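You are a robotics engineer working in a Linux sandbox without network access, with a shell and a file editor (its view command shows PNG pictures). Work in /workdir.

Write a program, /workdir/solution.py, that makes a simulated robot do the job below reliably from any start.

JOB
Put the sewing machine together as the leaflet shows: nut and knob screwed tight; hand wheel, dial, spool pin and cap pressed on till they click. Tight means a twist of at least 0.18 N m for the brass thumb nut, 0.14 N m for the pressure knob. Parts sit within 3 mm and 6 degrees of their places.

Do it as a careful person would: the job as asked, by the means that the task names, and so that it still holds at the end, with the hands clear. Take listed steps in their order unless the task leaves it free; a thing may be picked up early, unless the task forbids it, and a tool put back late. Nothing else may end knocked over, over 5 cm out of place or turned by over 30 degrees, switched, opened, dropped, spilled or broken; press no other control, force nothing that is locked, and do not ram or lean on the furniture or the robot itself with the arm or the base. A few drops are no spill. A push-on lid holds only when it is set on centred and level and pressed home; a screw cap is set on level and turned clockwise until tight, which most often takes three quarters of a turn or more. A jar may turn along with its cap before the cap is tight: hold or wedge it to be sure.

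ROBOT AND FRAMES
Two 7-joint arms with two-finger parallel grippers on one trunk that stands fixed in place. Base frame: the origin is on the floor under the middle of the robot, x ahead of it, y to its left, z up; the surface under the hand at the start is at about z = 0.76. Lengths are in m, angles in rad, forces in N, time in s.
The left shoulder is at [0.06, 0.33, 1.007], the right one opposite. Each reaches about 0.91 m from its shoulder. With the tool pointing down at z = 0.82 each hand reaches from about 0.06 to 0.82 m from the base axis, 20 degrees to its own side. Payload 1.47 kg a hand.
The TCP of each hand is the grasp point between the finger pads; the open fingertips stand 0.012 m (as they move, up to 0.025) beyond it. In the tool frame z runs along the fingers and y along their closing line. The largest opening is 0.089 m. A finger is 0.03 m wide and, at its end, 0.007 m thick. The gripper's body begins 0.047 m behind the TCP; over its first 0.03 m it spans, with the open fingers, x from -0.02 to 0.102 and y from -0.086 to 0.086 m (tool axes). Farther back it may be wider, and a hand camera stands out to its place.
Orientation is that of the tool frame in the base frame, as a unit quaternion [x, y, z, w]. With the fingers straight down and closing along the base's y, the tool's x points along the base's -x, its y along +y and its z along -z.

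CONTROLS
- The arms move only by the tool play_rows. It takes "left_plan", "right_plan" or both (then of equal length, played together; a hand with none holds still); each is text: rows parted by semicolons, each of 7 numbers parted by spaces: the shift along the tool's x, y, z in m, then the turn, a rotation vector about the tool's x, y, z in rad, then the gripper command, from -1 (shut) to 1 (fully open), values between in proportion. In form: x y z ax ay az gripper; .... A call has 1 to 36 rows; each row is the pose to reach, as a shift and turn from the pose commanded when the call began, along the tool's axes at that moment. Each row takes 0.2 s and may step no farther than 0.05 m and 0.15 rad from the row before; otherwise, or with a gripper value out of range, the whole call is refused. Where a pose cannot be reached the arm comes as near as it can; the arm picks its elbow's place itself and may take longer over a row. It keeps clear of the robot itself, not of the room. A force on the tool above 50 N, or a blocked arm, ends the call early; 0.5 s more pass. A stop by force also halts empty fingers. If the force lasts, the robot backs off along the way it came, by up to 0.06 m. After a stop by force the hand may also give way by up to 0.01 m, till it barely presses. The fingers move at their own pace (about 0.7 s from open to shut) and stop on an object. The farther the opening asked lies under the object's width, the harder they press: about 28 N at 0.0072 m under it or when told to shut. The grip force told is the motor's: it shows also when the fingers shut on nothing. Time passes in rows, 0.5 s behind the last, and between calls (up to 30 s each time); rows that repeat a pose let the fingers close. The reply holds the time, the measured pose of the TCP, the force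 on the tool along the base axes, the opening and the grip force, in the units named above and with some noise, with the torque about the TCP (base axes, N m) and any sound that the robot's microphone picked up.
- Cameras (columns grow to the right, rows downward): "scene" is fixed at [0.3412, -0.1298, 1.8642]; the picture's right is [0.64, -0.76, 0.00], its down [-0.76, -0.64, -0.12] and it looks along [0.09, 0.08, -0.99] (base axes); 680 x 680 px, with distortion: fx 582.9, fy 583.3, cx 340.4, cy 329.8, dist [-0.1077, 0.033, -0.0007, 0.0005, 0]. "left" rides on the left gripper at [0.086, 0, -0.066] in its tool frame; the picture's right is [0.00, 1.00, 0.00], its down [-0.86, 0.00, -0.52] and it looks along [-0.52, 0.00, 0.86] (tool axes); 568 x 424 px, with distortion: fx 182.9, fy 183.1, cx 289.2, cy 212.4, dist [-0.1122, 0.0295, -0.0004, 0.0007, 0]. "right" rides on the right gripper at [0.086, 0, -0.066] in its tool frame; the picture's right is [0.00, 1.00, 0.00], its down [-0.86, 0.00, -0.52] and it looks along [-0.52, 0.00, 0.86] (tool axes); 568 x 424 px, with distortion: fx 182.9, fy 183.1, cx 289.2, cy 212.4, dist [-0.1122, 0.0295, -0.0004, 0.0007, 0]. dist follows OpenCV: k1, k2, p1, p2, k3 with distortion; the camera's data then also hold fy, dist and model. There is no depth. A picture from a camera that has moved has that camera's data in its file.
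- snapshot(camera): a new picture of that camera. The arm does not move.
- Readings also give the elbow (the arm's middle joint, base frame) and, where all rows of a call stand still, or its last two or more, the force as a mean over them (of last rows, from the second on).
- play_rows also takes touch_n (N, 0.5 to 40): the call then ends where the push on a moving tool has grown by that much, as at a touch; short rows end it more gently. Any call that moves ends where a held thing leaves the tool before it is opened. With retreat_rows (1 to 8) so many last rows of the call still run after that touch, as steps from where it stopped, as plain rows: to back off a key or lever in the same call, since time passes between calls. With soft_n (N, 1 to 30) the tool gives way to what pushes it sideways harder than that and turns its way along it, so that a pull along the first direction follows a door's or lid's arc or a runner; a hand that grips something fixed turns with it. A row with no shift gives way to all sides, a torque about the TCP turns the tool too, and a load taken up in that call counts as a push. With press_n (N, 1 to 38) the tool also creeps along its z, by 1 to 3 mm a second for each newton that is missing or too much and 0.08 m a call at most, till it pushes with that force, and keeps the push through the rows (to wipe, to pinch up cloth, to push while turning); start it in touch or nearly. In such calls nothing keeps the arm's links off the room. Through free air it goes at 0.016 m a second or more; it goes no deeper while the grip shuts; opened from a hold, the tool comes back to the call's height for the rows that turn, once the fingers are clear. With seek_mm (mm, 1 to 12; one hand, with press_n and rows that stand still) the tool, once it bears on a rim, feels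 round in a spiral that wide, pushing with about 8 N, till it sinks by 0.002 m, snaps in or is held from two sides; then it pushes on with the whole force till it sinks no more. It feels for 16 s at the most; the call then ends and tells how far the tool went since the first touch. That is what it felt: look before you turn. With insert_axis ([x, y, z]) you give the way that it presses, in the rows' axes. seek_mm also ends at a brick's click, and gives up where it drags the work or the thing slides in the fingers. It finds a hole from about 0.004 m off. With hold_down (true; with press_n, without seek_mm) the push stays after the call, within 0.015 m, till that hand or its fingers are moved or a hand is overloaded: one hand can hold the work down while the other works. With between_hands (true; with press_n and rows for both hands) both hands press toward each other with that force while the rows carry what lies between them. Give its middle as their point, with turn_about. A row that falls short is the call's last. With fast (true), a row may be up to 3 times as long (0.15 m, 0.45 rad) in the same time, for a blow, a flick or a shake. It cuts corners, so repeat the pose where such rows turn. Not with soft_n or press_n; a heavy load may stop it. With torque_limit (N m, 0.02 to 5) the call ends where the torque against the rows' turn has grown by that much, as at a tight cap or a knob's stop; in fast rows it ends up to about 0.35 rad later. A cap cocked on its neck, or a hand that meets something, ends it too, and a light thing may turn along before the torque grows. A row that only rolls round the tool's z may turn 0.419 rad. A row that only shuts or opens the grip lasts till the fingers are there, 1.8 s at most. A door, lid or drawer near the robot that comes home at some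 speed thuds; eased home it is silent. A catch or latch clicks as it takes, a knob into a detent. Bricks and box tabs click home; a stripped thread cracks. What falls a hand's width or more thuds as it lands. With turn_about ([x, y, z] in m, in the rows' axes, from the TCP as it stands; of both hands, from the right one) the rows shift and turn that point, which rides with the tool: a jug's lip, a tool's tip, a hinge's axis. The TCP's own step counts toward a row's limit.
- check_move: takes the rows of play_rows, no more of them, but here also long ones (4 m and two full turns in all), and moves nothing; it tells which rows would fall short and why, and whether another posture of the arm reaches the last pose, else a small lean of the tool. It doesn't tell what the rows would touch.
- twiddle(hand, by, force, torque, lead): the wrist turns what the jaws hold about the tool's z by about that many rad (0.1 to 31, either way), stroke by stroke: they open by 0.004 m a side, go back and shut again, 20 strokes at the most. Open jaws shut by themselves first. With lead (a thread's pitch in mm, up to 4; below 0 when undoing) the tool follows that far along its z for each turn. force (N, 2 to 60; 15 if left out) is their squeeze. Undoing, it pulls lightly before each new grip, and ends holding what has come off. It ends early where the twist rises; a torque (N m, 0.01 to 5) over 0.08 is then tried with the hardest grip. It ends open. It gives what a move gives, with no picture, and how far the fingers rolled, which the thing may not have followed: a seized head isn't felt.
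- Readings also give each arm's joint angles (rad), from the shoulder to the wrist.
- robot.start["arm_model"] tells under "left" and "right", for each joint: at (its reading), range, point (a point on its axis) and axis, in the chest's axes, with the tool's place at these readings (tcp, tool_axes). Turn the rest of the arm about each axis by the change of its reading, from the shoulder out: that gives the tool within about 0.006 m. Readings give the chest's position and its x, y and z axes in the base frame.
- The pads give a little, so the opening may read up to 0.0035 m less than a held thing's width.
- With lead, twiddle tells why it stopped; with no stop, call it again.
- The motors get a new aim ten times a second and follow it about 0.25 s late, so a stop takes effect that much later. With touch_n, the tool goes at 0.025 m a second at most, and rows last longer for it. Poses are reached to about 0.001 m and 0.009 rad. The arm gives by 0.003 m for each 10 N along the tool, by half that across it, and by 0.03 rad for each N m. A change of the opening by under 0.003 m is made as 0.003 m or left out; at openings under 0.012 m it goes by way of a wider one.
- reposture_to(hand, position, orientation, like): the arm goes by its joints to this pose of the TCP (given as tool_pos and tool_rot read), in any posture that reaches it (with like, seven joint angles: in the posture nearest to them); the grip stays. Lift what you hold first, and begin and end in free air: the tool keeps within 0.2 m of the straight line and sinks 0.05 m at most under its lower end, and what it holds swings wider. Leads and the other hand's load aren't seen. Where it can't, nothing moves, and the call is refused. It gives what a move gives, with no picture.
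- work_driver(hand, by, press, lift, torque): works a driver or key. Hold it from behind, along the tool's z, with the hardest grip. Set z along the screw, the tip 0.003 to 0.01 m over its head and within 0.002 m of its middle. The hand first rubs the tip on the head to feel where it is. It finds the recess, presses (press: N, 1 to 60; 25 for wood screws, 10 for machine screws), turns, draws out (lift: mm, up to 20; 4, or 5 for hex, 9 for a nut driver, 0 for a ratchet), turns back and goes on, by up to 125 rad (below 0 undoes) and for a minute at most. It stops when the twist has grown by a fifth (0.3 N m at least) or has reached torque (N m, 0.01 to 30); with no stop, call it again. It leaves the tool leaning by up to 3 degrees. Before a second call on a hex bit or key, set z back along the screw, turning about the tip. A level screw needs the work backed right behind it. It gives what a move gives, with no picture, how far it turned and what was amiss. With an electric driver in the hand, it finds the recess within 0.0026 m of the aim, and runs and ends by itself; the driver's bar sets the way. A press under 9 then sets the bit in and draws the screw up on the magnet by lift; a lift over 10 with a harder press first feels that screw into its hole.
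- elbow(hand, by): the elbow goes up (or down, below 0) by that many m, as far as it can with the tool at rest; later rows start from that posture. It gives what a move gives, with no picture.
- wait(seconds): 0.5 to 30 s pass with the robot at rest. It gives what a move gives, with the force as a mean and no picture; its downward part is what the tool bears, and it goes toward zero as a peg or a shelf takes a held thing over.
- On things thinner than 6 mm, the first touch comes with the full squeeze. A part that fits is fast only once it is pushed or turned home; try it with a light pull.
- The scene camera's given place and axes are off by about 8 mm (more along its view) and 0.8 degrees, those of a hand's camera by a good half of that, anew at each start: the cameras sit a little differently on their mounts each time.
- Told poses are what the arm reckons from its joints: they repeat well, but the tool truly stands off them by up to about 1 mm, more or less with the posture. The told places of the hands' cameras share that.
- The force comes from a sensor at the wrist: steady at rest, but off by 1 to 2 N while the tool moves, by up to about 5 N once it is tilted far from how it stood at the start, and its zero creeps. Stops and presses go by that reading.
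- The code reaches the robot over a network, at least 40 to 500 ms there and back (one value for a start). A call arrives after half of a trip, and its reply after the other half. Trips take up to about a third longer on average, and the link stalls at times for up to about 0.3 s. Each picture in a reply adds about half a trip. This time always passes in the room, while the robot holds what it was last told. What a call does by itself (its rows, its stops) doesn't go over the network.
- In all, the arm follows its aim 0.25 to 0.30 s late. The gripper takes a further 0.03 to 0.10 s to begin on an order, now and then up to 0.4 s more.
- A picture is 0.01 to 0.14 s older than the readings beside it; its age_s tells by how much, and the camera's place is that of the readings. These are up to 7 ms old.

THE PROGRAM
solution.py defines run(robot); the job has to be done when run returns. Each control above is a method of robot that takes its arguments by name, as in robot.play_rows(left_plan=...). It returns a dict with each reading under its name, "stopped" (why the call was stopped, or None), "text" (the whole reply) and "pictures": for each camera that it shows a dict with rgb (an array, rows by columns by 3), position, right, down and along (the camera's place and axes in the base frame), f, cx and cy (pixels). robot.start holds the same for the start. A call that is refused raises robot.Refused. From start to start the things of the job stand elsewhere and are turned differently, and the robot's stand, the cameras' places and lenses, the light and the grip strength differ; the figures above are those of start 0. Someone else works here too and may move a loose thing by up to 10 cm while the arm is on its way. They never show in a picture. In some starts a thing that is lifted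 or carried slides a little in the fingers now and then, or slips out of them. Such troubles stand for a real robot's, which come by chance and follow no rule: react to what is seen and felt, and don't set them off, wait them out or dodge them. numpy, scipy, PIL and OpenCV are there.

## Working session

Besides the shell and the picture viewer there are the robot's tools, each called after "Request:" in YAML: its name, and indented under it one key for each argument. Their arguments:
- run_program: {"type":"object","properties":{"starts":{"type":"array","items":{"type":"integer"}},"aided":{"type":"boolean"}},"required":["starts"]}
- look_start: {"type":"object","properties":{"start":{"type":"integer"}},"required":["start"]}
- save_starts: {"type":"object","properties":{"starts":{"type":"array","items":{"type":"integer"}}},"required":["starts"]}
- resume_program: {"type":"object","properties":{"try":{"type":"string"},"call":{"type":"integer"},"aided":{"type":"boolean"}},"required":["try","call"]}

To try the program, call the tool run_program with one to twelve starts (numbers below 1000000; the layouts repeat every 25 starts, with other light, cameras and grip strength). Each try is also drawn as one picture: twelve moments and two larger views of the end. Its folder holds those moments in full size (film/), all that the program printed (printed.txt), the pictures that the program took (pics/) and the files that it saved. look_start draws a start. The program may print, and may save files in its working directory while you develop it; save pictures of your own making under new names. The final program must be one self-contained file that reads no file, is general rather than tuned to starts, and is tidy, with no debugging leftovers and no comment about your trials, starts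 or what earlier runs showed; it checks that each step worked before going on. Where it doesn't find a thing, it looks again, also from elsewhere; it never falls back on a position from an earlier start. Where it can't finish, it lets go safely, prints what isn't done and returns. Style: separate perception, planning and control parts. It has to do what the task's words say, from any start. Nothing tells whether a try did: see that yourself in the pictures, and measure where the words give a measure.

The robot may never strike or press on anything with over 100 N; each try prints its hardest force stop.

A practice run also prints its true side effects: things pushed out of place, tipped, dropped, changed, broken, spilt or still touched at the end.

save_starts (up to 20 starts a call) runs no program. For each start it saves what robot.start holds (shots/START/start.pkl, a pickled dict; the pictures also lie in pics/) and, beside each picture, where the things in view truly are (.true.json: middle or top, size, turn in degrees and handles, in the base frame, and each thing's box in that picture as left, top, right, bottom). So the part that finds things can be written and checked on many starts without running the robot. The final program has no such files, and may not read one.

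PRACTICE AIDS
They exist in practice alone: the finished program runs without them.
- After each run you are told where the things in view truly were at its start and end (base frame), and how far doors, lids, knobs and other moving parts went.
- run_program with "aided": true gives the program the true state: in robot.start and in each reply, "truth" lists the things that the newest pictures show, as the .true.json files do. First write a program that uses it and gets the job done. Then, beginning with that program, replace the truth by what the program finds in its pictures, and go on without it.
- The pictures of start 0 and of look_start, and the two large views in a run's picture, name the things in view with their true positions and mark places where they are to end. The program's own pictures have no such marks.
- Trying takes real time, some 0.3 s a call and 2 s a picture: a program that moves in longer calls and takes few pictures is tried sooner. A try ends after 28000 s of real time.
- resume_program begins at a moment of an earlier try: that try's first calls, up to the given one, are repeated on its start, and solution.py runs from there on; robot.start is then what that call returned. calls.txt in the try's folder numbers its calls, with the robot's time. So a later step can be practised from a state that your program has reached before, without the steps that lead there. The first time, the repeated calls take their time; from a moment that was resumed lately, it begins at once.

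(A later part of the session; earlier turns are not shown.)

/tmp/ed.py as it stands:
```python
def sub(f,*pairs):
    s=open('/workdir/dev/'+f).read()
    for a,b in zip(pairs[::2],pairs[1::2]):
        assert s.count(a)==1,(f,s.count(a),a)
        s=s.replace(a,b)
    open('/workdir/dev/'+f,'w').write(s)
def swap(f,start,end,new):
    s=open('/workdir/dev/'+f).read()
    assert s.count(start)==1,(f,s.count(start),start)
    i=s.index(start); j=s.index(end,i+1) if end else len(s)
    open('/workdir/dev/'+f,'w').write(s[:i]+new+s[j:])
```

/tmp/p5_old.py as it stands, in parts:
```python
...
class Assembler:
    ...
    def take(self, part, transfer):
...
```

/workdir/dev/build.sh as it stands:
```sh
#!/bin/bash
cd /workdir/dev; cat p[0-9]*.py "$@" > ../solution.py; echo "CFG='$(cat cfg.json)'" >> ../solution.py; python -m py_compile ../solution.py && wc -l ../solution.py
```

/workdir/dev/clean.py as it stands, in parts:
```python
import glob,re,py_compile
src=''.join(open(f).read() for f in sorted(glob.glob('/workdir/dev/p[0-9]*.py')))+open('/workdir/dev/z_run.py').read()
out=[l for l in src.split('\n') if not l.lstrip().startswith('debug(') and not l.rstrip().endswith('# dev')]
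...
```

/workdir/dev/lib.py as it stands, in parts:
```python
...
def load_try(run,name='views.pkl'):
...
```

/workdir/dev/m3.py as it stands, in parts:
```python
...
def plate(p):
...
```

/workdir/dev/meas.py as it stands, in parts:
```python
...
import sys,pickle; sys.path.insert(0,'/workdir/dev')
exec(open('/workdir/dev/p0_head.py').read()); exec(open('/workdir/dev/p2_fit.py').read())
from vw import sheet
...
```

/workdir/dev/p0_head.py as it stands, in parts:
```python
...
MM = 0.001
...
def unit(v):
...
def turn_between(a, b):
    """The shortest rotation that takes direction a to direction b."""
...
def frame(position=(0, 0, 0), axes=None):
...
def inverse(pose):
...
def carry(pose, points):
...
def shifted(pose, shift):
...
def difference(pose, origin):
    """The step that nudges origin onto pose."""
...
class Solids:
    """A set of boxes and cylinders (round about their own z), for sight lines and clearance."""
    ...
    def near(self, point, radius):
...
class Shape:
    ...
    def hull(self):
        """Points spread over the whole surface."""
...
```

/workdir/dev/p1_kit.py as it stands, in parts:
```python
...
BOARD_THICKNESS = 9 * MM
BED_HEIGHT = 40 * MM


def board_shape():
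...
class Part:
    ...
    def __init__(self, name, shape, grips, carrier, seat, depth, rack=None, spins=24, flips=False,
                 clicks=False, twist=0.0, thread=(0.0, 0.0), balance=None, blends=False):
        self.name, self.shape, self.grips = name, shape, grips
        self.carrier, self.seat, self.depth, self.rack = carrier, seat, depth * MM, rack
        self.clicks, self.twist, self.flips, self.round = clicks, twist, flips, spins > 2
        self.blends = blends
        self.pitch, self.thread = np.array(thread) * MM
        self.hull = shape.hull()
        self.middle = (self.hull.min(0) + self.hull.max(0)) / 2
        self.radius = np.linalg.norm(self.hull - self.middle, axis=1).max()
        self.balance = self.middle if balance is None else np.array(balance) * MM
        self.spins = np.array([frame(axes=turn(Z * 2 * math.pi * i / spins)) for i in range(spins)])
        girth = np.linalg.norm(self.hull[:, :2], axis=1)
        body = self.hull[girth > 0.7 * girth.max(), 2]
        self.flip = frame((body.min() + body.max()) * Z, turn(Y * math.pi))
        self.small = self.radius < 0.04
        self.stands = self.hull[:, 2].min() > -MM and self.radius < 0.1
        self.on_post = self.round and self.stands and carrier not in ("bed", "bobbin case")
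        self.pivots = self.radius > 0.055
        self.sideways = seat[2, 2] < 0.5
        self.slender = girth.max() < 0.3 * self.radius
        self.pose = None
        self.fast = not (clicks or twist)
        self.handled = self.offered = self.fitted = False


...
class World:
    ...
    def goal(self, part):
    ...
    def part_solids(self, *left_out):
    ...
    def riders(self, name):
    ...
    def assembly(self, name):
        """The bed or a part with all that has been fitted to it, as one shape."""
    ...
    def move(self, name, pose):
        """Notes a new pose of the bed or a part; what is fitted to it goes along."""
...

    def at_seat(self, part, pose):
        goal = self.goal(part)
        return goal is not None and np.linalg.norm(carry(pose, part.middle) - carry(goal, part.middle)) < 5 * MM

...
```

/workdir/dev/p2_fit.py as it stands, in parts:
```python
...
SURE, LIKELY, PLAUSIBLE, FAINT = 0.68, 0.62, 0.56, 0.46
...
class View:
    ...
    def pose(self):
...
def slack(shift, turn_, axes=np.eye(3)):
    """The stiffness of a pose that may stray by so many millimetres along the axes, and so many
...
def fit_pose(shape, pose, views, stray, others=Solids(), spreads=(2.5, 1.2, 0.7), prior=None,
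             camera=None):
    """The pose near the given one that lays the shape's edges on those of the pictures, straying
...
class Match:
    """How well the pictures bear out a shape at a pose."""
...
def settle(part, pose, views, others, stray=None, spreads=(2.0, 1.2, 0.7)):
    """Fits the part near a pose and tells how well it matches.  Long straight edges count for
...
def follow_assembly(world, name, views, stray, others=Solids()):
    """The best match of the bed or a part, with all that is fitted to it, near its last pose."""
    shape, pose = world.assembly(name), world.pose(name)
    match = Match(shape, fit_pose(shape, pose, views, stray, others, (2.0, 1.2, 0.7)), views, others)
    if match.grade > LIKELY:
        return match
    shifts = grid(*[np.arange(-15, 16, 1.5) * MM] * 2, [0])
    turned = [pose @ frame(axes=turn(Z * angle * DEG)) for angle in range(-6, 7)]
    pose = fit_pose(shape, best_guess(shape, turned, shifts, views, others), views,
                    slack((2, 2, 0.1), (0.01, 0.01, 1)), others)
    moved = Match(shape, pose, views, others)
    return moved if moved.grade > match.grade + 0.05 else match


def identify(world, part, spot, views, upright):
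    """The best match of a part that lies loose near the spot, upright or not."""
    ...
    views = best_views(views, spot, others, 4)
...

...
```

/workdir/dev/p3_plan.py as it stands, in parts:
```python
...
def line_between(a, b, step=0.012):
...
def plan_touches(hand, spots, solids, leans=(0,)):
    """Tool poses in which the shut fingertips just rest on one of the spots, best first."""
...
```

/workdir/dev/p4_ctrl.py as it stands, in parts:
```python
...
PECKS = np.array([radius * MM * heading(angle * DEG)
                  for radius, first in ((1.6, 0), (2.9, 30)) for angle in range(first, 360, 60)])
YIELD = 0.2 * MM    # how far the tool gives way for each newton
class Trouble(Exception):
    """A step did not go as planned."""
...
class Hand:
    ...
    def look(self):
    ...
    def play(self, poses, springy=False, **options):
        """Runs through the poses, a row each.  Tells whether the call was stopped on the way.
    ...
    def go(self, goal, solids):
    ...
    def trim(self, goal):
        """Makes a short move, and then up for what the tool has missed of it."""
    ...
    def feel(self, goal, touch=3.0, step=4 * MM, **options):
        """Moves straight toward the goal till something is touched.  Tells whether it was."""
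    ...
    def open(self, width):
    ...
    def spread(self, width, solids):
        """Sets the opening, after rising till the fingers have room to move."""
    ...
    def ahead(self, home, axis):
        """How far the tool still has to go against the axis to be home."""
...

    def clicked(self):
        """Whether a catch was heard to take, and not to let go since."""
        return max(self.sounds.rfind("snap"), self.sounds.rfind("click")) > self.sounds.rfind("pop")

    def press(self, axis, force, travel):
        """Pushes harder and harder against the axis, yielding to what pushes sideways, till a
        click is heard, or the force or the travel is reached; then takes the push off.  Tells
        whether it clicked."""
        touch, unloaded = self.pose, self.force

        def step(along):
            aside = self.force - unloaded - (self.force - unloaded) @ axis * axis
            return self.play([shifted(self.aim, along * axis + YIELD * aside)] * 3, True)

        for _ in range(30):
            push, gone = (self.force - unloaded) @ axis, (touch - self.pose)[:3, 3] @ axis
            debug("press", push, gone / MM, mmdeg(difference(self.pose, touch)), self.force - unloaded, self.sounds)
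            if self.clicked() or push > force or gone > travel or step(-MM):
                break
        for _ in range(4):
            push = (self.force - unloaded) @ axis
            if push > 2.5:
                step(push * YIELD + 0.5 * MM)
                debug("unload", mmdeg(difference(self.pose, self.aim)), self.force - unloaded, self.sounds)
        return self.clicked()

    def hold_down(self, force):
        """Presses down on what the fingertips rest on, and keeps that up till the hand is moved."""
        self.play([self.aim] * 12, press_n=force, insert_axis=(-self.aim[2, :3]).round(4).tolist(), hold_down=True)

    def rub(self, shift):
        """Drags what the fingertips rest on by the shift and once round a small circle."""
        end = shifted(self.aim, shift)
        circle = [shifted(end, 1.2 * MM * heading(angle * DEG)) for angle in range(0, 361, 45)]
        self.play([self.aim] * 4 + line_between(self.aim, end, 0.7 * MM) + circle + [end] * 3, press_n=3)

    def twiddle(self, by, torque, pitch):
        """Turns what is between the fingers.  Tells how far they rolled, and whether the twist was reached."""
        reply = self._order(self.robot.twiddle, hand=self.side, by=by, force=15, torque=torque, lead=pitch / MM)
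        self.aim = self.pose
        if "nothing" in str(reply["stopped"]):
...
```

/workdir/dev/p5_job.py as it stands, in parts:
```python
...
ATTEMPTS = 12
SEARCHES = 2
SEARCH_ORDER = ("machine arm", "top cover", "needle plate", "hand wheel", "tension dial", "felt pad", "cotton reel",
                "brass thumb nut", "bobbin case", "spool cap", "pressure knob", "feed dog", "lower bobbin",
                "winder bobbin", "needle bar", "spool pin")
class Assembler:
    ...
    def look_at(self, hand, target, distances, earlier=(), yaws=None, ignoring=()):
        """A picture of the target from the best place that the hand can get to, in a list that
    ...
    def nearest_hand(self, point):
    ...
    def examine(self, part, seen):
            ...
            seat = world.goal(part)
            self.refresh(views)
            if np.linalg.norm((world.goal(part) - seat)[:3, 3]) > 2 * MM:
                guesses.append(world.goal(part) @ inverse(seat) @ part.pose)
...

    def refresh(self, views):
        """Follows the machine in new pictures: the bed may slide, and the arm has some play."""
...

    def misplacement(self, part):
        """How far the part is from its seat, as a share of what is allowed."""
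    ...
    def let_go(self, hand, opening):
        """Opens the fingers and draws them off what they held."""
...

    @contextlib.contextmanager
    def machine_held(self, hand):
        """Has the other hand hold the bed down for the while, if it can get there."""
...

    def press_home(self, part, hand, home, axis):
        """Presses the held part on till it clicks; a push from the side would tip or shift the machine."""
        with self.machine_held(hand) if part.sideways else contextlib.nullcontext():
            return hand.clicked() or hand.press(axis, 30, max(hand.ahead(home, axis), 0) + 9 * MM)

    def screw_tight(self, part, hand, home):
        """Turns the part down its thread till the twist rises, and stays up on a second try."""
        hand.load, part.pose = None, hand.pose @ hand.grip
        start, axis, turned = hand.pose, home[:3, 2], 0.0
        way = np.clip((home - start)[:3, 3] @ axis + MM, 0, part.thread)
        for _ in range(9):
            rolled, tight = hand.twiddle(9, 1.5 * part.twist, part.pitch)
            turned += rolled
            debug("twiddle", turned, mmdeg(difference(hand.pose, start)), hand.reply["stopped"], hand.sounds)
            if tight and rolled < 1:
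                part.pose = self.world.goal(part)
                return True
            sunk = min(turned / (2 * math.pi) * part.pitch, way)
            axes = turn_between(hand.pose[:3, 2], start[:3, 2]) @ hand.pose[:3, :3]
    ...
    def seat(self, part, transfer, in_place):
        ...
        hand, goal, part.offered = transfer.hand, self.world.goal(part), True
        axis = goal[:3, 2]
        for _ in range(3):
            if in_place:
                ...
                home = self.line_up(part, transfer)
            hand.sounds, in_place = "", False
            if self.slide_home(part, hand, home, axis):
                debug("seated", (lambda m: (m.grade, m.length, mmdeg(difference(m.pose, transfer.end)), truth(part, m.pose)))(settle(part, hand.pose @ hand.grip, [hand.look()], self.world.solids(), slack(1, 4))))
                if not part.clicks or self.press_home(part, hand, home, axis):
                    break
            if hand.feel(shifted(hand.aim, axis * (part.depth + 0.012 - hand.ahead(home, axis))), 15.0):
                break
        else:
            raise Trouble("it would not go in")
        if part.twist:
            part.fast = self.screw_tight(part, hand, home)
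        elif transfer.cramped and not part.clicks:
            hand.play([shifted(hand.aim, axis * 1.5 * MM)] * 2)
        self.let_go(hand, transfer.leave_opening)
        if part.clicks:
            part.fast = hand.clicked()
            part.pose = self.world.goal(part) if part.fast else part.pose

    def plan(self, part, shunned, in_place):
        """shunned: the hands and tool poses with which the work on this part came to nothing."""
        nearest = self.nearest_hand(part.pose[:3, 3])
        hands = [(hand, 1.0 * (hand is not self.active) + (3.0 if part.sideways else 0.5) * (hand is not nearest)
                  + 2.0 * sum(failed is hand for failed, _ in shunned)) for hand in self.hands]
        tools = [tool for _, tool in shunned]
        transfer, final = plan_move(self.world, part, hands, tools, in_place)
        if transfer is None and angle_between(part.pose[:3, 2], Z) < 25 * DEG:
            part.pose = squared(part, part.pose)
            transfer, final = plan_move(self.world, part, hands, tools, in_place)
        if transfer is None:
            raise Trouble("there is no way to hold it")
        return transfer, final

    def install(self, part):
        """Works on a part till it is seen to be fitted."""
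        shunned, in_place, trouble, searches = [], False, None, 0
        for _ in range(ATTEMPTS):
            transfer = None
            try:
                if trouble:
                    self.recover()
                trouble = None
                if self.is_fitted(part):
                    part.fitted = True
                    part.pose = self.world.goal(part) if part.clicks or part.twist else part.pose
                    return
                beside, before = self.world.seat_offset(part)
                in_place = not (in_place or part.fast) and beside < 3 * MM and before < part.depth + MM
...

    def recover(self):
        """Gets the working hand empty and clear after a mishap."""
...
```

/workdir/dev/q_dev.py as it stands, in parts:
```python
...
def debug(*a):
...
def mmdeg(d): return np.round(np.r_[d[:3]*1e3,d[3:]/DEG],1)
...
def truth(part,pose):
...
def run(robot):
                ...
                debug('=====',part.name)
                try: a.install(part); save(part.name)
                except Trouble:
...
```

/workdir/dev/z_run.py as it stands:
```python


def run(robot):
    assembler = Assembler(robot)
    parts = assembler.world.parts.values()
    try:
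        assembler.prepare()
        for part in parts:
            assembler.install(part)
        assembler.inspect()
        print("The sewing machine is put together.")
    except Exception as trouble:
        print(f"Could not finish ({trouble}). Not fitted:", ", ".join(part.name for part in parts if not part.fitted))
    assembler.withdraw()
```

View /workdir/start0/pics/000_left.png

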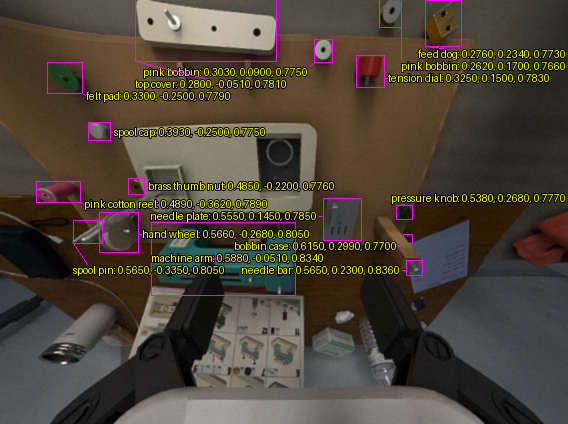

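```bash
cd /workdir/dev; export OMP_NUM_THREADS=1; cat > /tmp/t60.py <<'EOF'
exec(open('/workdir/dev/lib.py').read())
import re
for run in sys.argv[1:]:
    a,V=load_try(run); txt=open(f'/workdir/runs/{run}/printed.txt',errors='ignore').read()
    cps=[(int(n),k) for n,k in re.findall(r'\[(\d+) .*== checkpoint (.*)',txt)]
    out=[]; last={}
    for n,k in cps:
        for m,v in sorted(V.items()):
            if m<=n:
                for t in v.truth: last[t['name']]=t
        if k in('brass thumb nut','pressure knob','needle bar','spool pin','tension dial','hand wheel','winder bobbin','spool cap'):
            w=load_try(run,f'state_{n}.pkl')[0].world; arm=w.parts['machine arm']
            off=(carry(inverse(w.goal(arm))@arm.pose,Y*.17+Z*.1)-Y*.17-Z*.1)/MM
            K=last['pressure knob']['centre']; P=last['needle plate']['centre']
            out.append(f"{k.split()[-1]}: {off[0]:.1f}/{(K[0]-P[0])*1e3-35.6 if K[2]>.9 else 0:.0f} n{last['brass thumb nut']['yaw']:.0f}")
    print(run[-3:],' | '.join(out))
EOF
python /tmp/t60.py 024_start165 024_start167 024_start171 024_start172 024_start173 024_start174 024_start164 024_start168; cd ../runs; for s in 174 167; do grep -a "===== tension" -A50 024_start$s/printed.txt | grep -a " press " | cut -d' ' -f5,6 | tr '\n' ';'; echo; done; grep -n "def plan_touches" -A22 ../dev/p3_plan.py; grep -n "^def room" -A14 ../dev/p3_plan.py
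```

```text
165 nut: 0.7/0 n-70 | knob: 0.8/0 n-70 | bar: 0.6/0 n-70 | pin: 1.0/0 n-70 | dial: 6.3/4 n-70 | wheel: 6.4/4 n-70 | bobbin: 6.3/4 n-70 | cap: 5.9/4 n-70
167 nut: 0.9/0 n169 | knob: 1.2/-1 n169 | bar: 1.2/0 n169 | pin: 0.9/0 n169 | dial: 1.2/3 n169 | wheel: 1.5/3 n169 | bobbin: 1.6/3 n169 | cap: 1.6/3 n169
171 nut: 1.9/0 n107 | knob: 1.7/1 n108 | bar: 1.6/1 n108 | pin: 1.4/1 n108 | dial: 1.9/3 n108 | wheel: 1.9/4 n107 | bobbin: 1.8/4 n107 | cap: 2.3/4 n107
172 nut: -0.3/0 n-118 | knob: -0.1/0 n-118 | bar: -0.0/0 n-118 | pin: -0.0/0 n-118 | dial: 0.0/3 n-118 | wheel: 0.6/3 n-118 | bobbin: 0.7/3 n-118 | cap: 1.3/3 n-118
173 nut: 0.6/0 n-15 | knob: 0.5/-1 n-15 | bar: 0.4/-1 n-15 | pin: 0.9/-1 n-15 | dial: 8.3/4 n-15 | wheel: 8.2/4 n-15 | bobbin: 7.9/4 n-15 | cap: 7.8/4 n-15
174 nut: 0.6/0 n-141 | knob: 0.0/-1 n-141 | bar: 0.2/-1 n-141 | pin: 0.1/-1 n-141 | dial: 0.4/4 n-141 | wheel: 0.9/3 n-141 | bobbin: 0.6/3 n-141 | cap: 1.0/4 n-141
164 nut: 1.0/0 n-40 | knob: 0.9/0 n-40 | bar: 0.9/0 n-40 | pin: 0.9/0 n-40 | dial: 1.1/2 n-40 | wheel: 1.4/2 n-40 | bobbin: 1.7/2 n-40 | cap: 2.2/2 n-40
168 nut: 1.0/0 n20 | knob: 1.1/1 n20 | bar: 1.2/1 n20 | pin: 1.0/1 n20 | dial: 6.1/4 n20 | wheel: 6.4/4 n20 | bobbin: 6.1/4 n20 | cap: 5.5/4 n20
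0.0 0.0;1.46 0.5;3.02 0.7;4.3 1.0;5.6 1.2;8.43 1.4;9.1 1.8;9.64 1.99;11.2 2.39;12.5 2.99;11.98 3.29;13.22 3.49;15.87 4.19;15.26 4.59;16.35 5.18;16.51 5.58;17.41 6.48;
0.0 0.0;1.13 0.3;4.43 0.6;4.54 0.6;6.6 0.8;8.71 1.1;9.92 1.5;9.66 1.8;11.79 2.2;13.34 2.6;13.15 2.99;15.04 3.39;14.7 3.79;16.18 4.89;
489:def plan_touches(hand, spots, solids, leans=(0,)):
490-    """Tool poses in which the shut fingertips just rest on one of the spots, best first."""
491-    turns = [turn(heading(angle) * lean) @ pointing_down(yaw) for lean in leans
492-             for angle in np.arange(8 if lean else 1) * 45 * DEG for yaw in np.arange(16) * 22.5 * DEG]
493-    tools = np.array([frame(spot - axes[:, 2] * finger_reach(0) + Z * (np.abs(axes[2, :2]) @ [15 * MM, 7 * MM]), axes)
494-                      for spot in spots for axes in turns])
495-    joints, strain = hand.kinematics.solve(tools)
496-    cost = strain + 0.4 * np.abs(joints - hand.joints).max(1) + 8 * (tools[:, 2, 2] + 1)
497-    for i in np.flatnonzero(np.isfinite(cost)):
498-        cost[i] += (excess(-room(solids, shifted(tools[i], Z * 0.012), 0), -0.009, 0.001)
499-                    + excess(-room(hand.neighbour, tools[i], 0), -0.07, 0.015)
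500-                    + excess(-hand.kinematics.forearm_room(joints[i:i + 1], hand.neighbour), -0.04, 0.015))
501-    return tools[np.argsort(cost)]
86:def room(solids, tool, width, load=None):
87-    """The least gap between the solids and the hand at this opening, or the points that it carries."""
88-    points, margins = gripper_points(round(width / MM))
89-    solids = solids.near(carry(tool, np.array([0.02, 0, -0.08])), 0.19) if load is None else solids
90-    gap = (solids.clearance(carry(tool, points)) - margins).min()
91-    return gap if load is None else min(gap, solids.clearance(carry(tool, load)).min())
92-
93-
94-def raised(pose, height):
95-    return shifted(pose, Z * max(height - pose[2, 3], 0))
96-
97-
98-def line_between(a, b, step=0.012):
99-    gap = difference(b, a)
100-    count = math.ceil(max(np.linalg.norm(gap[:3]), 0.2 * np.linalg.norm(gap[3:])) / step + 1e-6)
```

```bash
cd /workdir/dev; export OMP_NUM_THREADS=1; cat > /tmp/t61.py <<'EOF'
exec(open('/workdir/dev/lib.py').read())
import re
for run in sys.argv[1:]:
    a,V=load_try(run); txt=open(f'/workdir/runs/{run}/printed.txt',errors='ignore').read()
    cps=dict((k,int(n)) for n,k in re.findall(r'\[(\d+) .*== checkpoint (.*)',txt))
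    out=[]
    for k,n,m in [('knob',cps['pressure knob'],2),('bar',cps['needle bar'],2),('dial',cps['tension dial'],2),('wheel',cps['hand wheel'],2),('insp',9999,3)]:
        last={}
        for i,v in sorted(V.items()):
            if i<=n:
                for t in v.truth: last[t['name']]=t
        views=[v for i,v in sorted(V.items()) if i<=n][-m:]
        w=load_try(run,f'state_{min(n,cps["spool cap"])}.pkl')[0].world; arm=w.parts['machine arm']
        axes=turn_between(arm.pose[:3,2],Z)@arm.pose[:3,:3]; P=frame(carry(arm.pose,arm.middle)-axes@arm.middle,axes); P[2,3]=w.goal(arm)[2,3]; w.move(arm.name,P)
        st=slack((2,2,.02),(.01,.01,1.5))
        b=Match(w.bed,fit_pose(w.bed,w.pose('bed'),views,st,w.part_solids(),(3,2,1.2,.7)),views,w.part_solids())
        A=w.assembly(arm.name); r=Match(A,fit_pose(A,arm.pose,views,slack((2,2,.3),(.01,.01,1.5)),Solids(),(3,2,1.2,.7)),views)
        h=np.array([0,.17,.1]); off=(carry(inverse(b.pose@arm.seat)@r.pose,h)-h)/MM; o0=(inverse(b.pose@arm.seat)@r.pose)[:3,3]/MM
        K=last['pressure knob']['centre']; P=last['needle plate']['centre']; 
        out.append(f"{k}: {off[0]:.1f}({o0[0]:.1f})/{(K[0]-P[0])*1e3-35.6:.0f} e{(carry(r.pose,np.array([15.6,170.2,0])*MM)[0]-K[0])/MM:.1f} g{b.grade:.2f} {r.grade:.2f}")
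    print(run[-3:],' | '.join(out),flush=True)
EOF
(python /tmp/t61.py 024_start165 024_start167 024_start171 024_start172 > /tmp/o1.txt &) ; python /tmp/t61.py 024_start173 024_start174 024_start164 024_start168 >/tmp/o2.txt; sleep 5; cat /tmp/o1.txt /tmp/o2.txt
```

```text
165 knob: 0.2(-2.3)/0 e-0.5 g0.84 0.77 | bar: 1.2(-2.0)/0 e0.3 g0.81 0.70 | dial: 3.9(-1.4)/4 e0.7 g0.80 0.68 | wheel: 5.0(-1.0)/4 e0.0 g0.77 0.68 | insp: 5.5(-1.3)/4 e0.0 g0.72 0.72
167 knob: 0.9(0.1)/-1 e0.3 g0.80 0.71 | bar: 1.2(0.0)/0 e-0.3 g0.88 0.73 | dial: 4.0(0.2)/3 e0.3 g0.87 0.65 | wheel: 3.2(0.1)/3 e-0.4 g0.75 0.71 | insp: 4.2(0.4)/3 e0.2 g0.78 0.71
171 knob: 0.9(-2.7)/1 e0.3 g0.84 0.70 | bar: 1.3(-0.8)/1 e0.5 g0.88 0.71 | dial: 3.3(-1.8)/3 e0.3 g0.88 0.60 | wheel: 3.3(-1.5)/4 e-0.3 g0.86 0.55 | insp: 3.4(-1.6)/4 e0.3 g0.83 0.74
172 knob: -0.2(-1.9)/0 e-0.3 g0.81 0.73 | bar: 0.6(-0.6)/0 e0.0 g0.81 0.76 | dial: 2.9(-1.3)/3 e0.8 g0.87 0.75 | wheel: 1.4(-0.8)/3 e-0.7 g0.70 0.67 | insp: 2.3(-0.7)/3 e0.2 g0.82 0.70
173 knob: 0.5(-0.7)/-1 e0.3 g0.83 0.74 | bar: 0.8(0.4)/-1 e0.3 g0.86 0.71 | dial: 5.1(-0.5)/4 e0.5 g0.86 0.57 | wheel: 3.4(-0.3)/4 e-1.0 g0.78 0.64 | insp: 4.8(-1.6)/4 e0.1 g0.85 0.65
174 knob: 0.4(-0.5)/-1 e0.3 g0.85 0.71 | bar: 0.6(-0.9)/-1 e0.3 g0.86 0.78 | dial: 4.7(-0.2)/4 e-0.1 g0.85 0.72 | wheel: 3.7(0.1)/3 e0.0 g0.74 0.70 | insp: 4.4(-0.9)/4 e-0.5 g0.81 0.73
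164 knob: 0.7(-0.9)/0 e-0.2 g0.83 0.81 | bar: 0.8(-0.2)/0 e-0.1 g0.86 0.75 | dial: 2.7(-0.8)/2 e-0.3 g0.84 0.72 | wheel: 2.8(-0.2)/2 e-0.5 g0.85 0.71 | insp: 2.2(-0.4)/2 e0.1 g0.76 0.72
168 knob: 1.3(-0.5)/1 e0.9 g0.80 0.65 | bar: 1.3(0.8)/1 e0.6 g0.84 0.70 | dial: 4.5(0.1)/4 e0.8 g0.88 0.58 | wheel: 3.9(-0.0)/4 e-0.7 g0.72 0.71 | insp: 4.2(-0.4)/4 e0.8 g0.79 0.72
```

```bash
cd /workdir/dev; cat > /tmp/e10.py <<'EOF'
exec(open('/tmp/ed.py').read())
swap('p4_ctrl.py','    def clicked(self):','    def hold_down(','''    def clicked(self):
        """Whether a catch was heard to take, and not to let go since."""
        return max(self.sounds.rfind("snap"), self.sounds.rfind("click")) > self.sounds.rfind("pop")

    def popped(self):
        """Whether a catch was heard to let go, and not to take again."""
        return "pop" in self.sounds and not self.clicked()

    def nudge(self, shift):
        """Moves the aim by a small step and lets the tool come to rest.  Tells whether it was stopped."""
        return self.play([shifted(self.aim, shift)] * 3, True)

    def ease(self, home, axis, narrows):
        """Steps toward home, giving way to every push from the side, till something bears on the
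        tool; the steps are small till the narrows, that far before home.  Returns the way left."""
        self.nudge(0 * axis)
        unloaded = self.force
        for _ in range(70):
            push, left = self.force - unloaded, self.ahead(home, axis)
            aside = push - push @ axis * axis
            debug("ease", left / MM, (self.pose - home)[:2, 3] / MM, push, self.sounds)
            if np.linalg.norm(aside) > 0.9:
                self.nudge(unit(aside) * 0.4 * MM)
            elif push @ axis > (2.5 if left > narrows else 4) or left < -4 * MM:
                break
            else:
                self.nudge(-axis * (0.8 if left > narrows else 2.4) * MM)
        return self.ahead(home, axis)

    def press(self, axis, least, most, travel):
        """Pushes harder and harder against the axis, yielding to what pushes sideways, till it
        has clicked and the least force is reached, or else the most force or the travel; then
        takes the push off.  Tells whether it clicked."""
        touch, unloaded = self.pose, self.force

        def step(along):
            aside = self.force - unloaded - (self.force - unloaded) @ axis * axis
            return self.nudge(along * axis + YIELD * aside)

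        for _ in range(30):
            push, gone = (self.force - unloaded) @ axis, (touch - self.pose)[:3, 3] @ axis
            debug("press", push, gone / MM, mmdeg(difference(self.pose, touch)), self.force - unloaded, self.sounds)
            if self.clicked() and push >= least or push > most or gone > travel or step(-MM):
                break
        for _ in range(6):
            push = (self.force - unloaded) @ axis
            if push > 2.5:
                step(push * YIELD + 0.5 * MM)
                debug("unload", mmdeg(difference(self.pose, self.aim)), self.force - unloaded, self.sounds)
        return self.clicked()

    def held_fast(self, axis):
        """Whether what the fingers hold withstands a light pull along the axis."""
        start, aim, unloaded = self.pose, self.aim, self.force
        for _ in range(12):
            self.nudge(axis * MM)
            debug("pull", self.ahead(start, axis) / MM, self.force - unloaded, self.sounds)
            if self.ahead(start, axis) > 2 * MM:
                break
            if (unloaded - self.force) @ axis > 7:
                self.nudge(0.8 * (aim - self.aim)[:3, 3])
                return True
        return False

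    def shove(self, way, distance):
        """Steps along the way till what it meets has moved by the distance, or resists too much."""
        self.nudge(0 * way)
        unloaded, met = self.force, None
        for _ in range(45):
            self.nudge(way * 0.8 * MM)
            push = (unloaded - self.force) @ way
            met = self.pose if met is None and push > 1.5 else met
            debug("shove", push, met is not None and self.ahead(met, way) / MM)
            if push > 12 or met is not None and self.ahead(met, way) > distance - 0.4 * MM:
                break

''')
sub('p1_kit.py','''        self.pivots = self.radius''','''        self.delicate = carrier == "spool pin"
        self.pivots = self.radius''',
'''    def at_seat(self''','''    def clamped(self):
        """Whether the nut holds the arm down on the bed."""
        return self.parts["brass thumb nut"].fitted

    def note_fitted(self, part):
        """What is fitted lies squarely on its seat, whatever tilt the pictures suggest; only the
        arm droops till it is clamped."""
        part.fitted = True
        if part.clicks or part.twist:
            part.pose = self.goal(part)
        for name in ["machine arm"] * self.clamped() + ["top cover"] * self.parts["top cover"].fitted:
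            other, goal = self.parts[name], self.goal(self.parts[name])
            axes = turn_between(other.pose[:3, 2], goal[:3, 2]) @ other.pose[:3, :3]
            pose = frame(carry(other.pose, other.middle) - axes @ other.middle, axes)
            self.move(name, shifted(pose, -goal[:3, 2] * carry(inverse(goal), pose[:3, 3])[2]))

    def swing(self):
        """How far the arm's head stands beside its place over the bed."""
        arm = self.parts["machine arm"]
        return carry(inverse(self.goal(arm)) @ arm.pose, HEAD)[0]

    def at_seat(self''',
'BED_HEIGHT = 40 * MM\n','BED_HEIGHT = 40 * MM\nHEAD = np.array([0, 170, 100]) * MM    # a point in the head of the machine\'s arm\n')
sub('p2_fit.py','''    match = Match(shape, fit_pose(shape, pose, views, stray, others, (2.0, 1.2, 0.7)), views, others)
''','''    match = Match(shape, fit_pose(shape, pose, views, stray, others, (3.0, 2.0, 1.2, 0.7)), views, others)
''','''def identify(world''','''def follow_machine(world, views):
    """Follows the machine in new pictures.  The bed may slide with all that is on it; the arm has
    some play on the bed, and the cover on the arm."""
    tilt = 0.01 if world.clamped() else 0.25
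    for name, stray in (("bed", slack((1, 1, 0.02), (0.01, 0.01, 0.3))), ("machine arm", slack((1, 1, 0.1), (tilt, tilt, 1))),
                        ("top cover", slack((0.2, 0.2, 0.02), (0.01, 0.01, 0.15)))):
        if name == "bed" or world.parts[name].fitted:
            loose = world.part_solids(*[part.name for part in world.riders(name)], name).near(world.pose(name)[:3, 3], 0.5)
            match = follow_assembly(world, name, views, stray, loose)
            debug("refresh", name, match.grade, match.length, mmdeg(difference(match.pose, world.pose(name))), name != "bed" and truth(world.parts[name], match.pose))
            if match.grade > PLAUSIBLE:
                world.move(name, match.pose)
    if world.parts["machine arm"].fitted:
        others = world.part_solids()
        bed = fit_pose(world.bed, world.pose("bed"), views, slack((2, 2, 0.02), (0.01, 0.01, 1.5)), others, (3.0, 2.0, 1.2, 0.7))
        if Match(world.bed, bed, views, others).grade > LIKELY:
            world.bed_shift = inverse(world.kit) @ bed
        debug("swing", world.swing() / MM)


def identify(world''')
swap('p5_job.py','    def refresh(self','    def misplacement(','')
sub('p5_job.py','''            self.refresh(views)
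            if np''','''            follow_machine(world, views)
            if np''','''        self.refresh(views)
        for part''','''        follow_machine(world, views)
        for part''',
'''                    part.fitted = True
                    part.pose = self.world.goal(part) if part.clicks or part.twist else part.pose
                    return
''','''                    self.world.note_fitted(part)
                    return self.straighten()
''',
'''    @contextlib.contextmanager
''','''    def thread_on(self, part, hand, home, axis):
        """Eases a part over the spool pin, which a small push from the side would spring from its
        catch.  Tells whether the part got as far as its seat or its own catch."""
        narrows, mouth = part.depth - 12 * MM, part.depth - 3 * MM
        left = hand.ease(home, axis, narrows)
        for offset in PECKS:
            if left > mouth:
                hand.play([shifted(hand.aim, axis * 5 * MM)] * 2)
                hand.trim(shifted(home, axis * (left + 2 * MM) + offset))
                left = hand.ease(home, axis, narrows)
        return left < (mouth if part.clicks else 4 * MM)

    @contextlib.contextmanager
''')
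swap('p5_job.py','    def press_home(','    def screw_tight(','''    def press_home(self, part, hand, home, axis):
        """Presses the held part on, and tells whether it clicked or else proves fast.  A push
        from the side would tip or shift the machine; a push on the cap goes on past the click,
        so that the pin under it is home too."""
        with self.machine_held(hand) if part.sideways else contextlib.nullcontext():
            travel = max(hand.ahead(home, axis), 0) + 9 * MM
            return hand.press(axis, FIRM if part.delicate else -math.inf, 30, travel) or hand.held_fast(axis)

    def press_pin(self, part, hand):
        """Presses the spool pin back into its catch with the fingertips, on its tip or on the cap."""
        world, solids = self.world, self.world.solids()
        top = max((carry(world.goal(other), Z * other.hull[:, 2].max()) for other in (part, world.parts[part.carrier])),
                  key=lambda point: point[2])
        self.touch(hand, plan_touches(hand, [top], solids)[0], solids)
        hand.press(Z, FIRM, FIRM, 6 * MM)
        hand.move(shifted(hand.aim, Z * 0.03))

''')
swap('p5_job.py','''            hand.sounds, in_place = "", False
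''','    def plan(self','''            hand.sounds, in_place = "", False
            if (self.thread_on if part.delicate else self.slide_home)(part, hand, home, axis):
                debug("seated", (lambda m: (m.grade, m.length, mmdeg(difference(m.pose, transfer.end)), truth(part, m.pose)))(settle(part, hand.pose @ hand.grip, [hand.look()], self.world.solids(), slack(1, 4))))
                fast = not part.clicks or self.press_home(part, hand, home, axis)
                if fast:
                    break
            if hand.feel(shifted(hand.aim, axis * (part.depth + 0.012 - hand.ahead(home, axis))), 15.0):
                break
        else:
            raise Trouble("it would not go in")
        if part.twist:
            part.fast = self.screw_tight(part, hand, home)
        elif part.clicks:
            hand.sounds = ""
        elif part.delicate and hand.popped():
            hand.press(axis, 0, FIRM, 5 * MM)
        if transfer.cramped and not (part.clicks or part.twist):
            hand.play([shifted(hand.aim, axis * 1.5 * MM)] * 2)
        self.let_go(hand, transfer.leave_opening)
        if part.clicks:
            part.fast = fast and (part.delicate or not hand.popped())
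            part.pose = self.world.goal(part) if part.fast else part.pose
        if part.delicate and hand.popped():
            self.press_pin(part, hand)

    def straighten(self):
        """The clamped arm can still be swung a little on its post, as by the push on the dial.
        If so, nudges its head back over the needle plate."""
        world, arm = self.world, self.world.parts["machine arm"]
        for nudges_left in range(3, -1, -1):
            if not world.clamped() or abs(world.swing()) < 1.5 * MM:
                return
            head = carry(arm.pose, HEAD)
            hand, views = self.nearest_hand(head), []
            for _ in range(2):
                views += self.look_at(hand, head - Z * 0.03, (0.17, 0.2, 0.24), views, ignoring=world.parts)
            follow_machine(world, views)
            if nudges_left and abs(world.swing()) > 1.5 * MM:
                way, solids = -np.sign(world.swing()) * arm.pose[:3, 0], world.solids()
                tool = plan_touches(hand, [carry(arm.pose, HEAD) - way * 0.053], solids)[0]
                hand.spread(0.001, solids)
                hand.go(shifted(tool, Z * 0.04), solids)
                hand.move(tool)
                hand.shove(way, abs(world.swing()))
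                hand.play(line_between(hand.aim, tool, 0.004) + line_between(tool, shifted(tool, Z * 0.05)))

''')
sub('p5_job.py','''        axis = goal[:3, 2]
        for _ in range(3):''','''        axis, fast = goal[:3, 2], False
        for _ in range(3):''','SEARCHES = 2\n','SEARCHES = 2\nFIRM = 19.0    # a push that makes both the spool pin and its cap click\n')
EOF
python /tmp/e10.py; grep -n "def install" -A40 p5_job.py | sed -n 1,20p; grep -n "def viewpoints" -A40 p3_plan.py
```

```text
500:    def install(self, part):
501-        """Works on a part till it is seen to be fitted."""
502-        shunned, in_place, trouble, searches = [], False, None, 0
503-        for _ in range(ATTEMPTS):
504-            transfer = None
505-            try:
506-                if trouble:
507-                    self.recover()
508-                trouble = None
509-                if self.is_fitted(part):
510-                    self.world.note_fitted(part)
511-                    return self.straighten()
512-                beside, before = self.world.seat_offset(part)
513-                in_place = not (in_place or part.fast) and beside < 3 * MM and before < part.depth + MM
514-                transfer, final = self.plan(part, shunned, in_place)
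515-                debug("plan", transfer.hand.side, final, in_place, transfer.cost, transfer.hold[:3, 3] / MM, turn_vector(transfer.hold[:3, :3] @ DOWN) / DEG)
516-                self.grasp(part, transfer)
517-                if not (in_place and final):
518-                    self.lift(transfer.hand, transfer.lift)
519-                if final:
167:def viewpoints(hand, target, solids, distances, earlier=(), yaws=None, hiders=None):
168-    """Tool poses from which the hand's camera sees the target, best first: near, easy to get
169-    to, and from other sides than the earlier eyes."""
170-    sides = [Z] + [math.cos(lean) * Z + math.sin(lean) * heading(angle)
171-                   for lean in (20 * DEG, 38 * DEG, 55 * DEG) for angle in np.arange(12) * 30 * DEG]
172-    yaws = np.arange(16) * 22.5 * DEG if yaws is None else yaws
173-    turns = np.array([pointing_down(yaw, pitch * DEG) for yaw in yaws for pitch in (-18, 0, 18)])
174-    eyes = target + np.concatenate([distance * np.array(sides) for distance in distances])
175-    hidden = (solids if hiders is None else hiders).hide(eyes, target)
176-    solids = solids + hand.neighbour + hand.foot
177-    eyes = eyes[hidden == hidden.all()]
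178-    eye, axes = (values[index] for values, index in zip((eyes, turns), grid(range(len(eyes)), range(len(turns))).T))
179-    ray = np.einsum("nji,nj->ni", axes @ LENS[:3, :3], target - eye)
180-    across, down = ray[:, 0] / np.maximum(ray[:, 2], MM), ray[:, 1] / np.maximum(ray[:, 2], MM)
181-    cost = (2 * np.log(np.linalg.norm(ray, axis=1) / distances[0]) / math.log(1.5) + across ** 2
182-            + 2 * (down + 0.25) ** 2 + 0.3 * (axes[:, 2, 2] > -0.99))
183-    for other in earlier:
184-        cost += 4 * np.exp(-np.sum(np.square(unit(eye - target) - unit(other - target)), 1) / 0.3)
185-    tools = np.tile(np.eye(4), (len(eye), 1, 1))
186-    tools[:, :3, :3], tools[:, :3, 3] = axes, eye - axes @ LENS[:3, 3]
187-    cost += np.where((np.abs(across) < 0.8) & (down > -0.75) & (down < 0.1), 0, np.inf)
188-    order = np.argsort(cost)[:np.isfinite(cost).sum()]
189-    for batch in np.split(order, range(400, len(order), 400)):
190-        joints, strain = hand.kinematics.solve(tools[batch])
191-        total = cost[batch] + strain + 0.4 * np.abs(joints - hand.joints).max(1)
192-        for i in np.argsort(total)[:np.isfinite(total).sum()]:
193-            if room(solids, tools[batch[i]], hand.width) > 0.012:
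194-                yield tools[batch[i]]
195-
196-
197-def way_out(tool):
198-    """The direction in which open fingers slide off what is between them: as near to straight up
199-    as may be, unless the tool leans far."""
200-    return unit(Z - tool[2, 1] * tool[:3, 1]) if tool[2, 2] < -math.cos(40 * DEG) else -tool[:3, 2]
201-
202-
203-@functools.lru_cache(maxsize=None)
204-def holds_of(part):
205-    """The ways to hold a part: the tool's poses in its frame, their widths, and their costs."""
206-    rows, hull = [], part.hull[::1 + len(part.hull) // 400]
207-    for grip in part.grips:
```

```bash
cd /workdir/dev; cat > /tmp/e11.py <<'EOF'
exec(open('/tmp/ed.py').read())
swap('p4_ctrl.py','    def clicked(self):','    def nudge(','''    def clicked(self):
        """Whether a catch was heard to take."""
        return "snap" in self.sounds or "click" in self.sounds

    def popped(self):
        """Whether a catch was heard to let go, and not to take again."""
        return self.sounds.rfind("pop") > max(self.sounds.rfind("snap"), self.sounds.rfind("click"))

''')
sub('p4_ctrl.py','if self.clicked() and push >= least or','if self.clicked() and not self.popped() and push >= least or',
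'''        takes the push off.  Tells whether it clicked."""''','''        takes the push off."""''','''        return self.clicked()

    def held_fast''','''
    def held_fast''')
sub('p5_job.py','''            travel = max(hand.ahead(home, axis), 0) + 9 * MM
            return hand.press(axis, FIRM if part.delicate else -math.inf, 30, travel) or hand.held_fast(axis)
''','''            hand.press(axis, FIRM if part.delicate else 0, 30, max(hand.ahead(home, axis), 0) + 9 * MM)
            if hand.clicked() and (part.delicate or not hand.popped()):
                return True
            hand.sounds = ""
            return hand.held_fast(axis)
''','''        elif part.clicks:
            hand.sounds = ""
        elif part.delicate and hand.popped():
''','''        elif part.delicate and not part.clicks and hand.popped():
''','''                    self.world.note_fitted(part)
                    return self.straighten()
''','''                    self.world.note_fitted(part)
                    return
''','''    def recover(self):''','''    def work_on(self, part):
        """One step of the leaflet."""
        self.install(part)
        try:
            self.straighten()
        except Trouble:
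            debug("TROUBLE straighten", sys.exc_info()[1])
            self.recover()

    def recover(self):''')
sub('q_dev.py','try: a.install(part)','try: a.work_on(part)')
sub('z_run.py','assembler.install(part)','assembler.work_on(part)')
EOF
python /tmp/e11.py; grep -a checkpoint ../runs/024_start173/printed.txt | cut -d' ' -f1,6- | tr '\n' ' '; echo '{"until":null,"state":"024_start173/state_NNN.pkl"}'
```

```text
[55 prepared [86 bobbin case [125 feed dog [151 lower bobbin [184 needle plate [217 machine arm [246 top cover [286 brass thumb nut [351 pressure knob [386 needle bar [430 spool pin [485 tension dial [543 hand wheel [594 winder bobbin [644 felt pad [804 cotton reel [862 spool cap {"until":null,"state":"024_start173/state_NNN.pkl"}
```

```bash
cd /workdir/dev; echo '{"until":null,"state":"024_start174/state_589.pkl"}' > cfg.json; ./build.sh q_dev.py
```

```text
2938 ../solution.py
```

Request:
resume_program:
  try: "024_start174"
  call: 589
  aided: true

```text
start 174: the program ran to its end; ended at 2079 s after 255 calls; force stops 0; side effects: none; picture: runs/027_start174/film.png
truly, at the start (base frame, m): feed dog middle [0.585, 0.256, 0.777], turned 165.0 degrees; bobbin case middle [0.674, 0.347, 0.77], turned -56.0 degrees; pink bobbin middle [0.534, 0.266, 0.775], turned 54.0 degrees; pink bobbin middle [0.358, 0.119, 0.766], turned 69.0 degrees; needle plate middle [0.655, 0.195, 0.785], turned -90.0 degrees; machine arm middle [0.688, -0.001, 0.834], turned -90.0 degrees; top cover middle [0.43, 0.002, 0.79], turned -90.0 degrees; needle bar middle [0.665, 0.28, 0.836], turned -90.0 degrees; felt pad middle [0.43, -0.2, 0.779], turned -90.0 degrees; pink cotton reel middle [0.557, -0.297, 0.789], turned 63.0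 degrees; brass thumb nut middle [0.433, -0.144, 0.776], turned 66.0 degrees; pressure knob middle [0.371, 0.286, 0.768], turned -78.0 degrees; hand wheel middle [0.666, -0.218, 0.805], turned -180.0 degrees; tension dial middle [0.425, 0.2, 0.783], turned -90.0 degrees; spool pin middle [0.665, -0.285, 0.805], turned -90.0 degrees; spool cap middle [0.375, -0.195, 0.771], turned 10.0 degrees
truly, at the end (base frame, m): pink bobbin middle [0.566, 0.018, 0.943], turned -53.0 degrees; needle plate middle [0.548, 0.091, 0.813], turned -91.0 degrees; machine arm middle [0.568, 0.005, 0.874], turned -91.0 degrees; top cover middle [0.566, -0.019, 0.937], turned -91.0 degrees; needle bar middle [0.553, 0.091, 0.884], turned -91.0 degrees; felt pad middle [0.565, -0.027, 0.94], turned 59.0 degrees; pink cotton reel middle [0.565, -0.027, 0.962], turned 108.0 degrees; brass thumb nut middle [0.565, -0.079, 0.941], turned -140.0 degrees; pressure knob middle [0.583, 0.091, 0.938], turned -154.0 degrees; hand wheel middle [0.565, -0.106, 0.899], turned 179.0 degrees; tension dial middle [0.539, 0.027, 0.904], turned -91.0 degrees; spool pin middle [0.566, -0.027, 0.959], turned -137.0 degrees; spool cap middle [0.566, -0.027, 0.989], turned -58.0 degrees
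```

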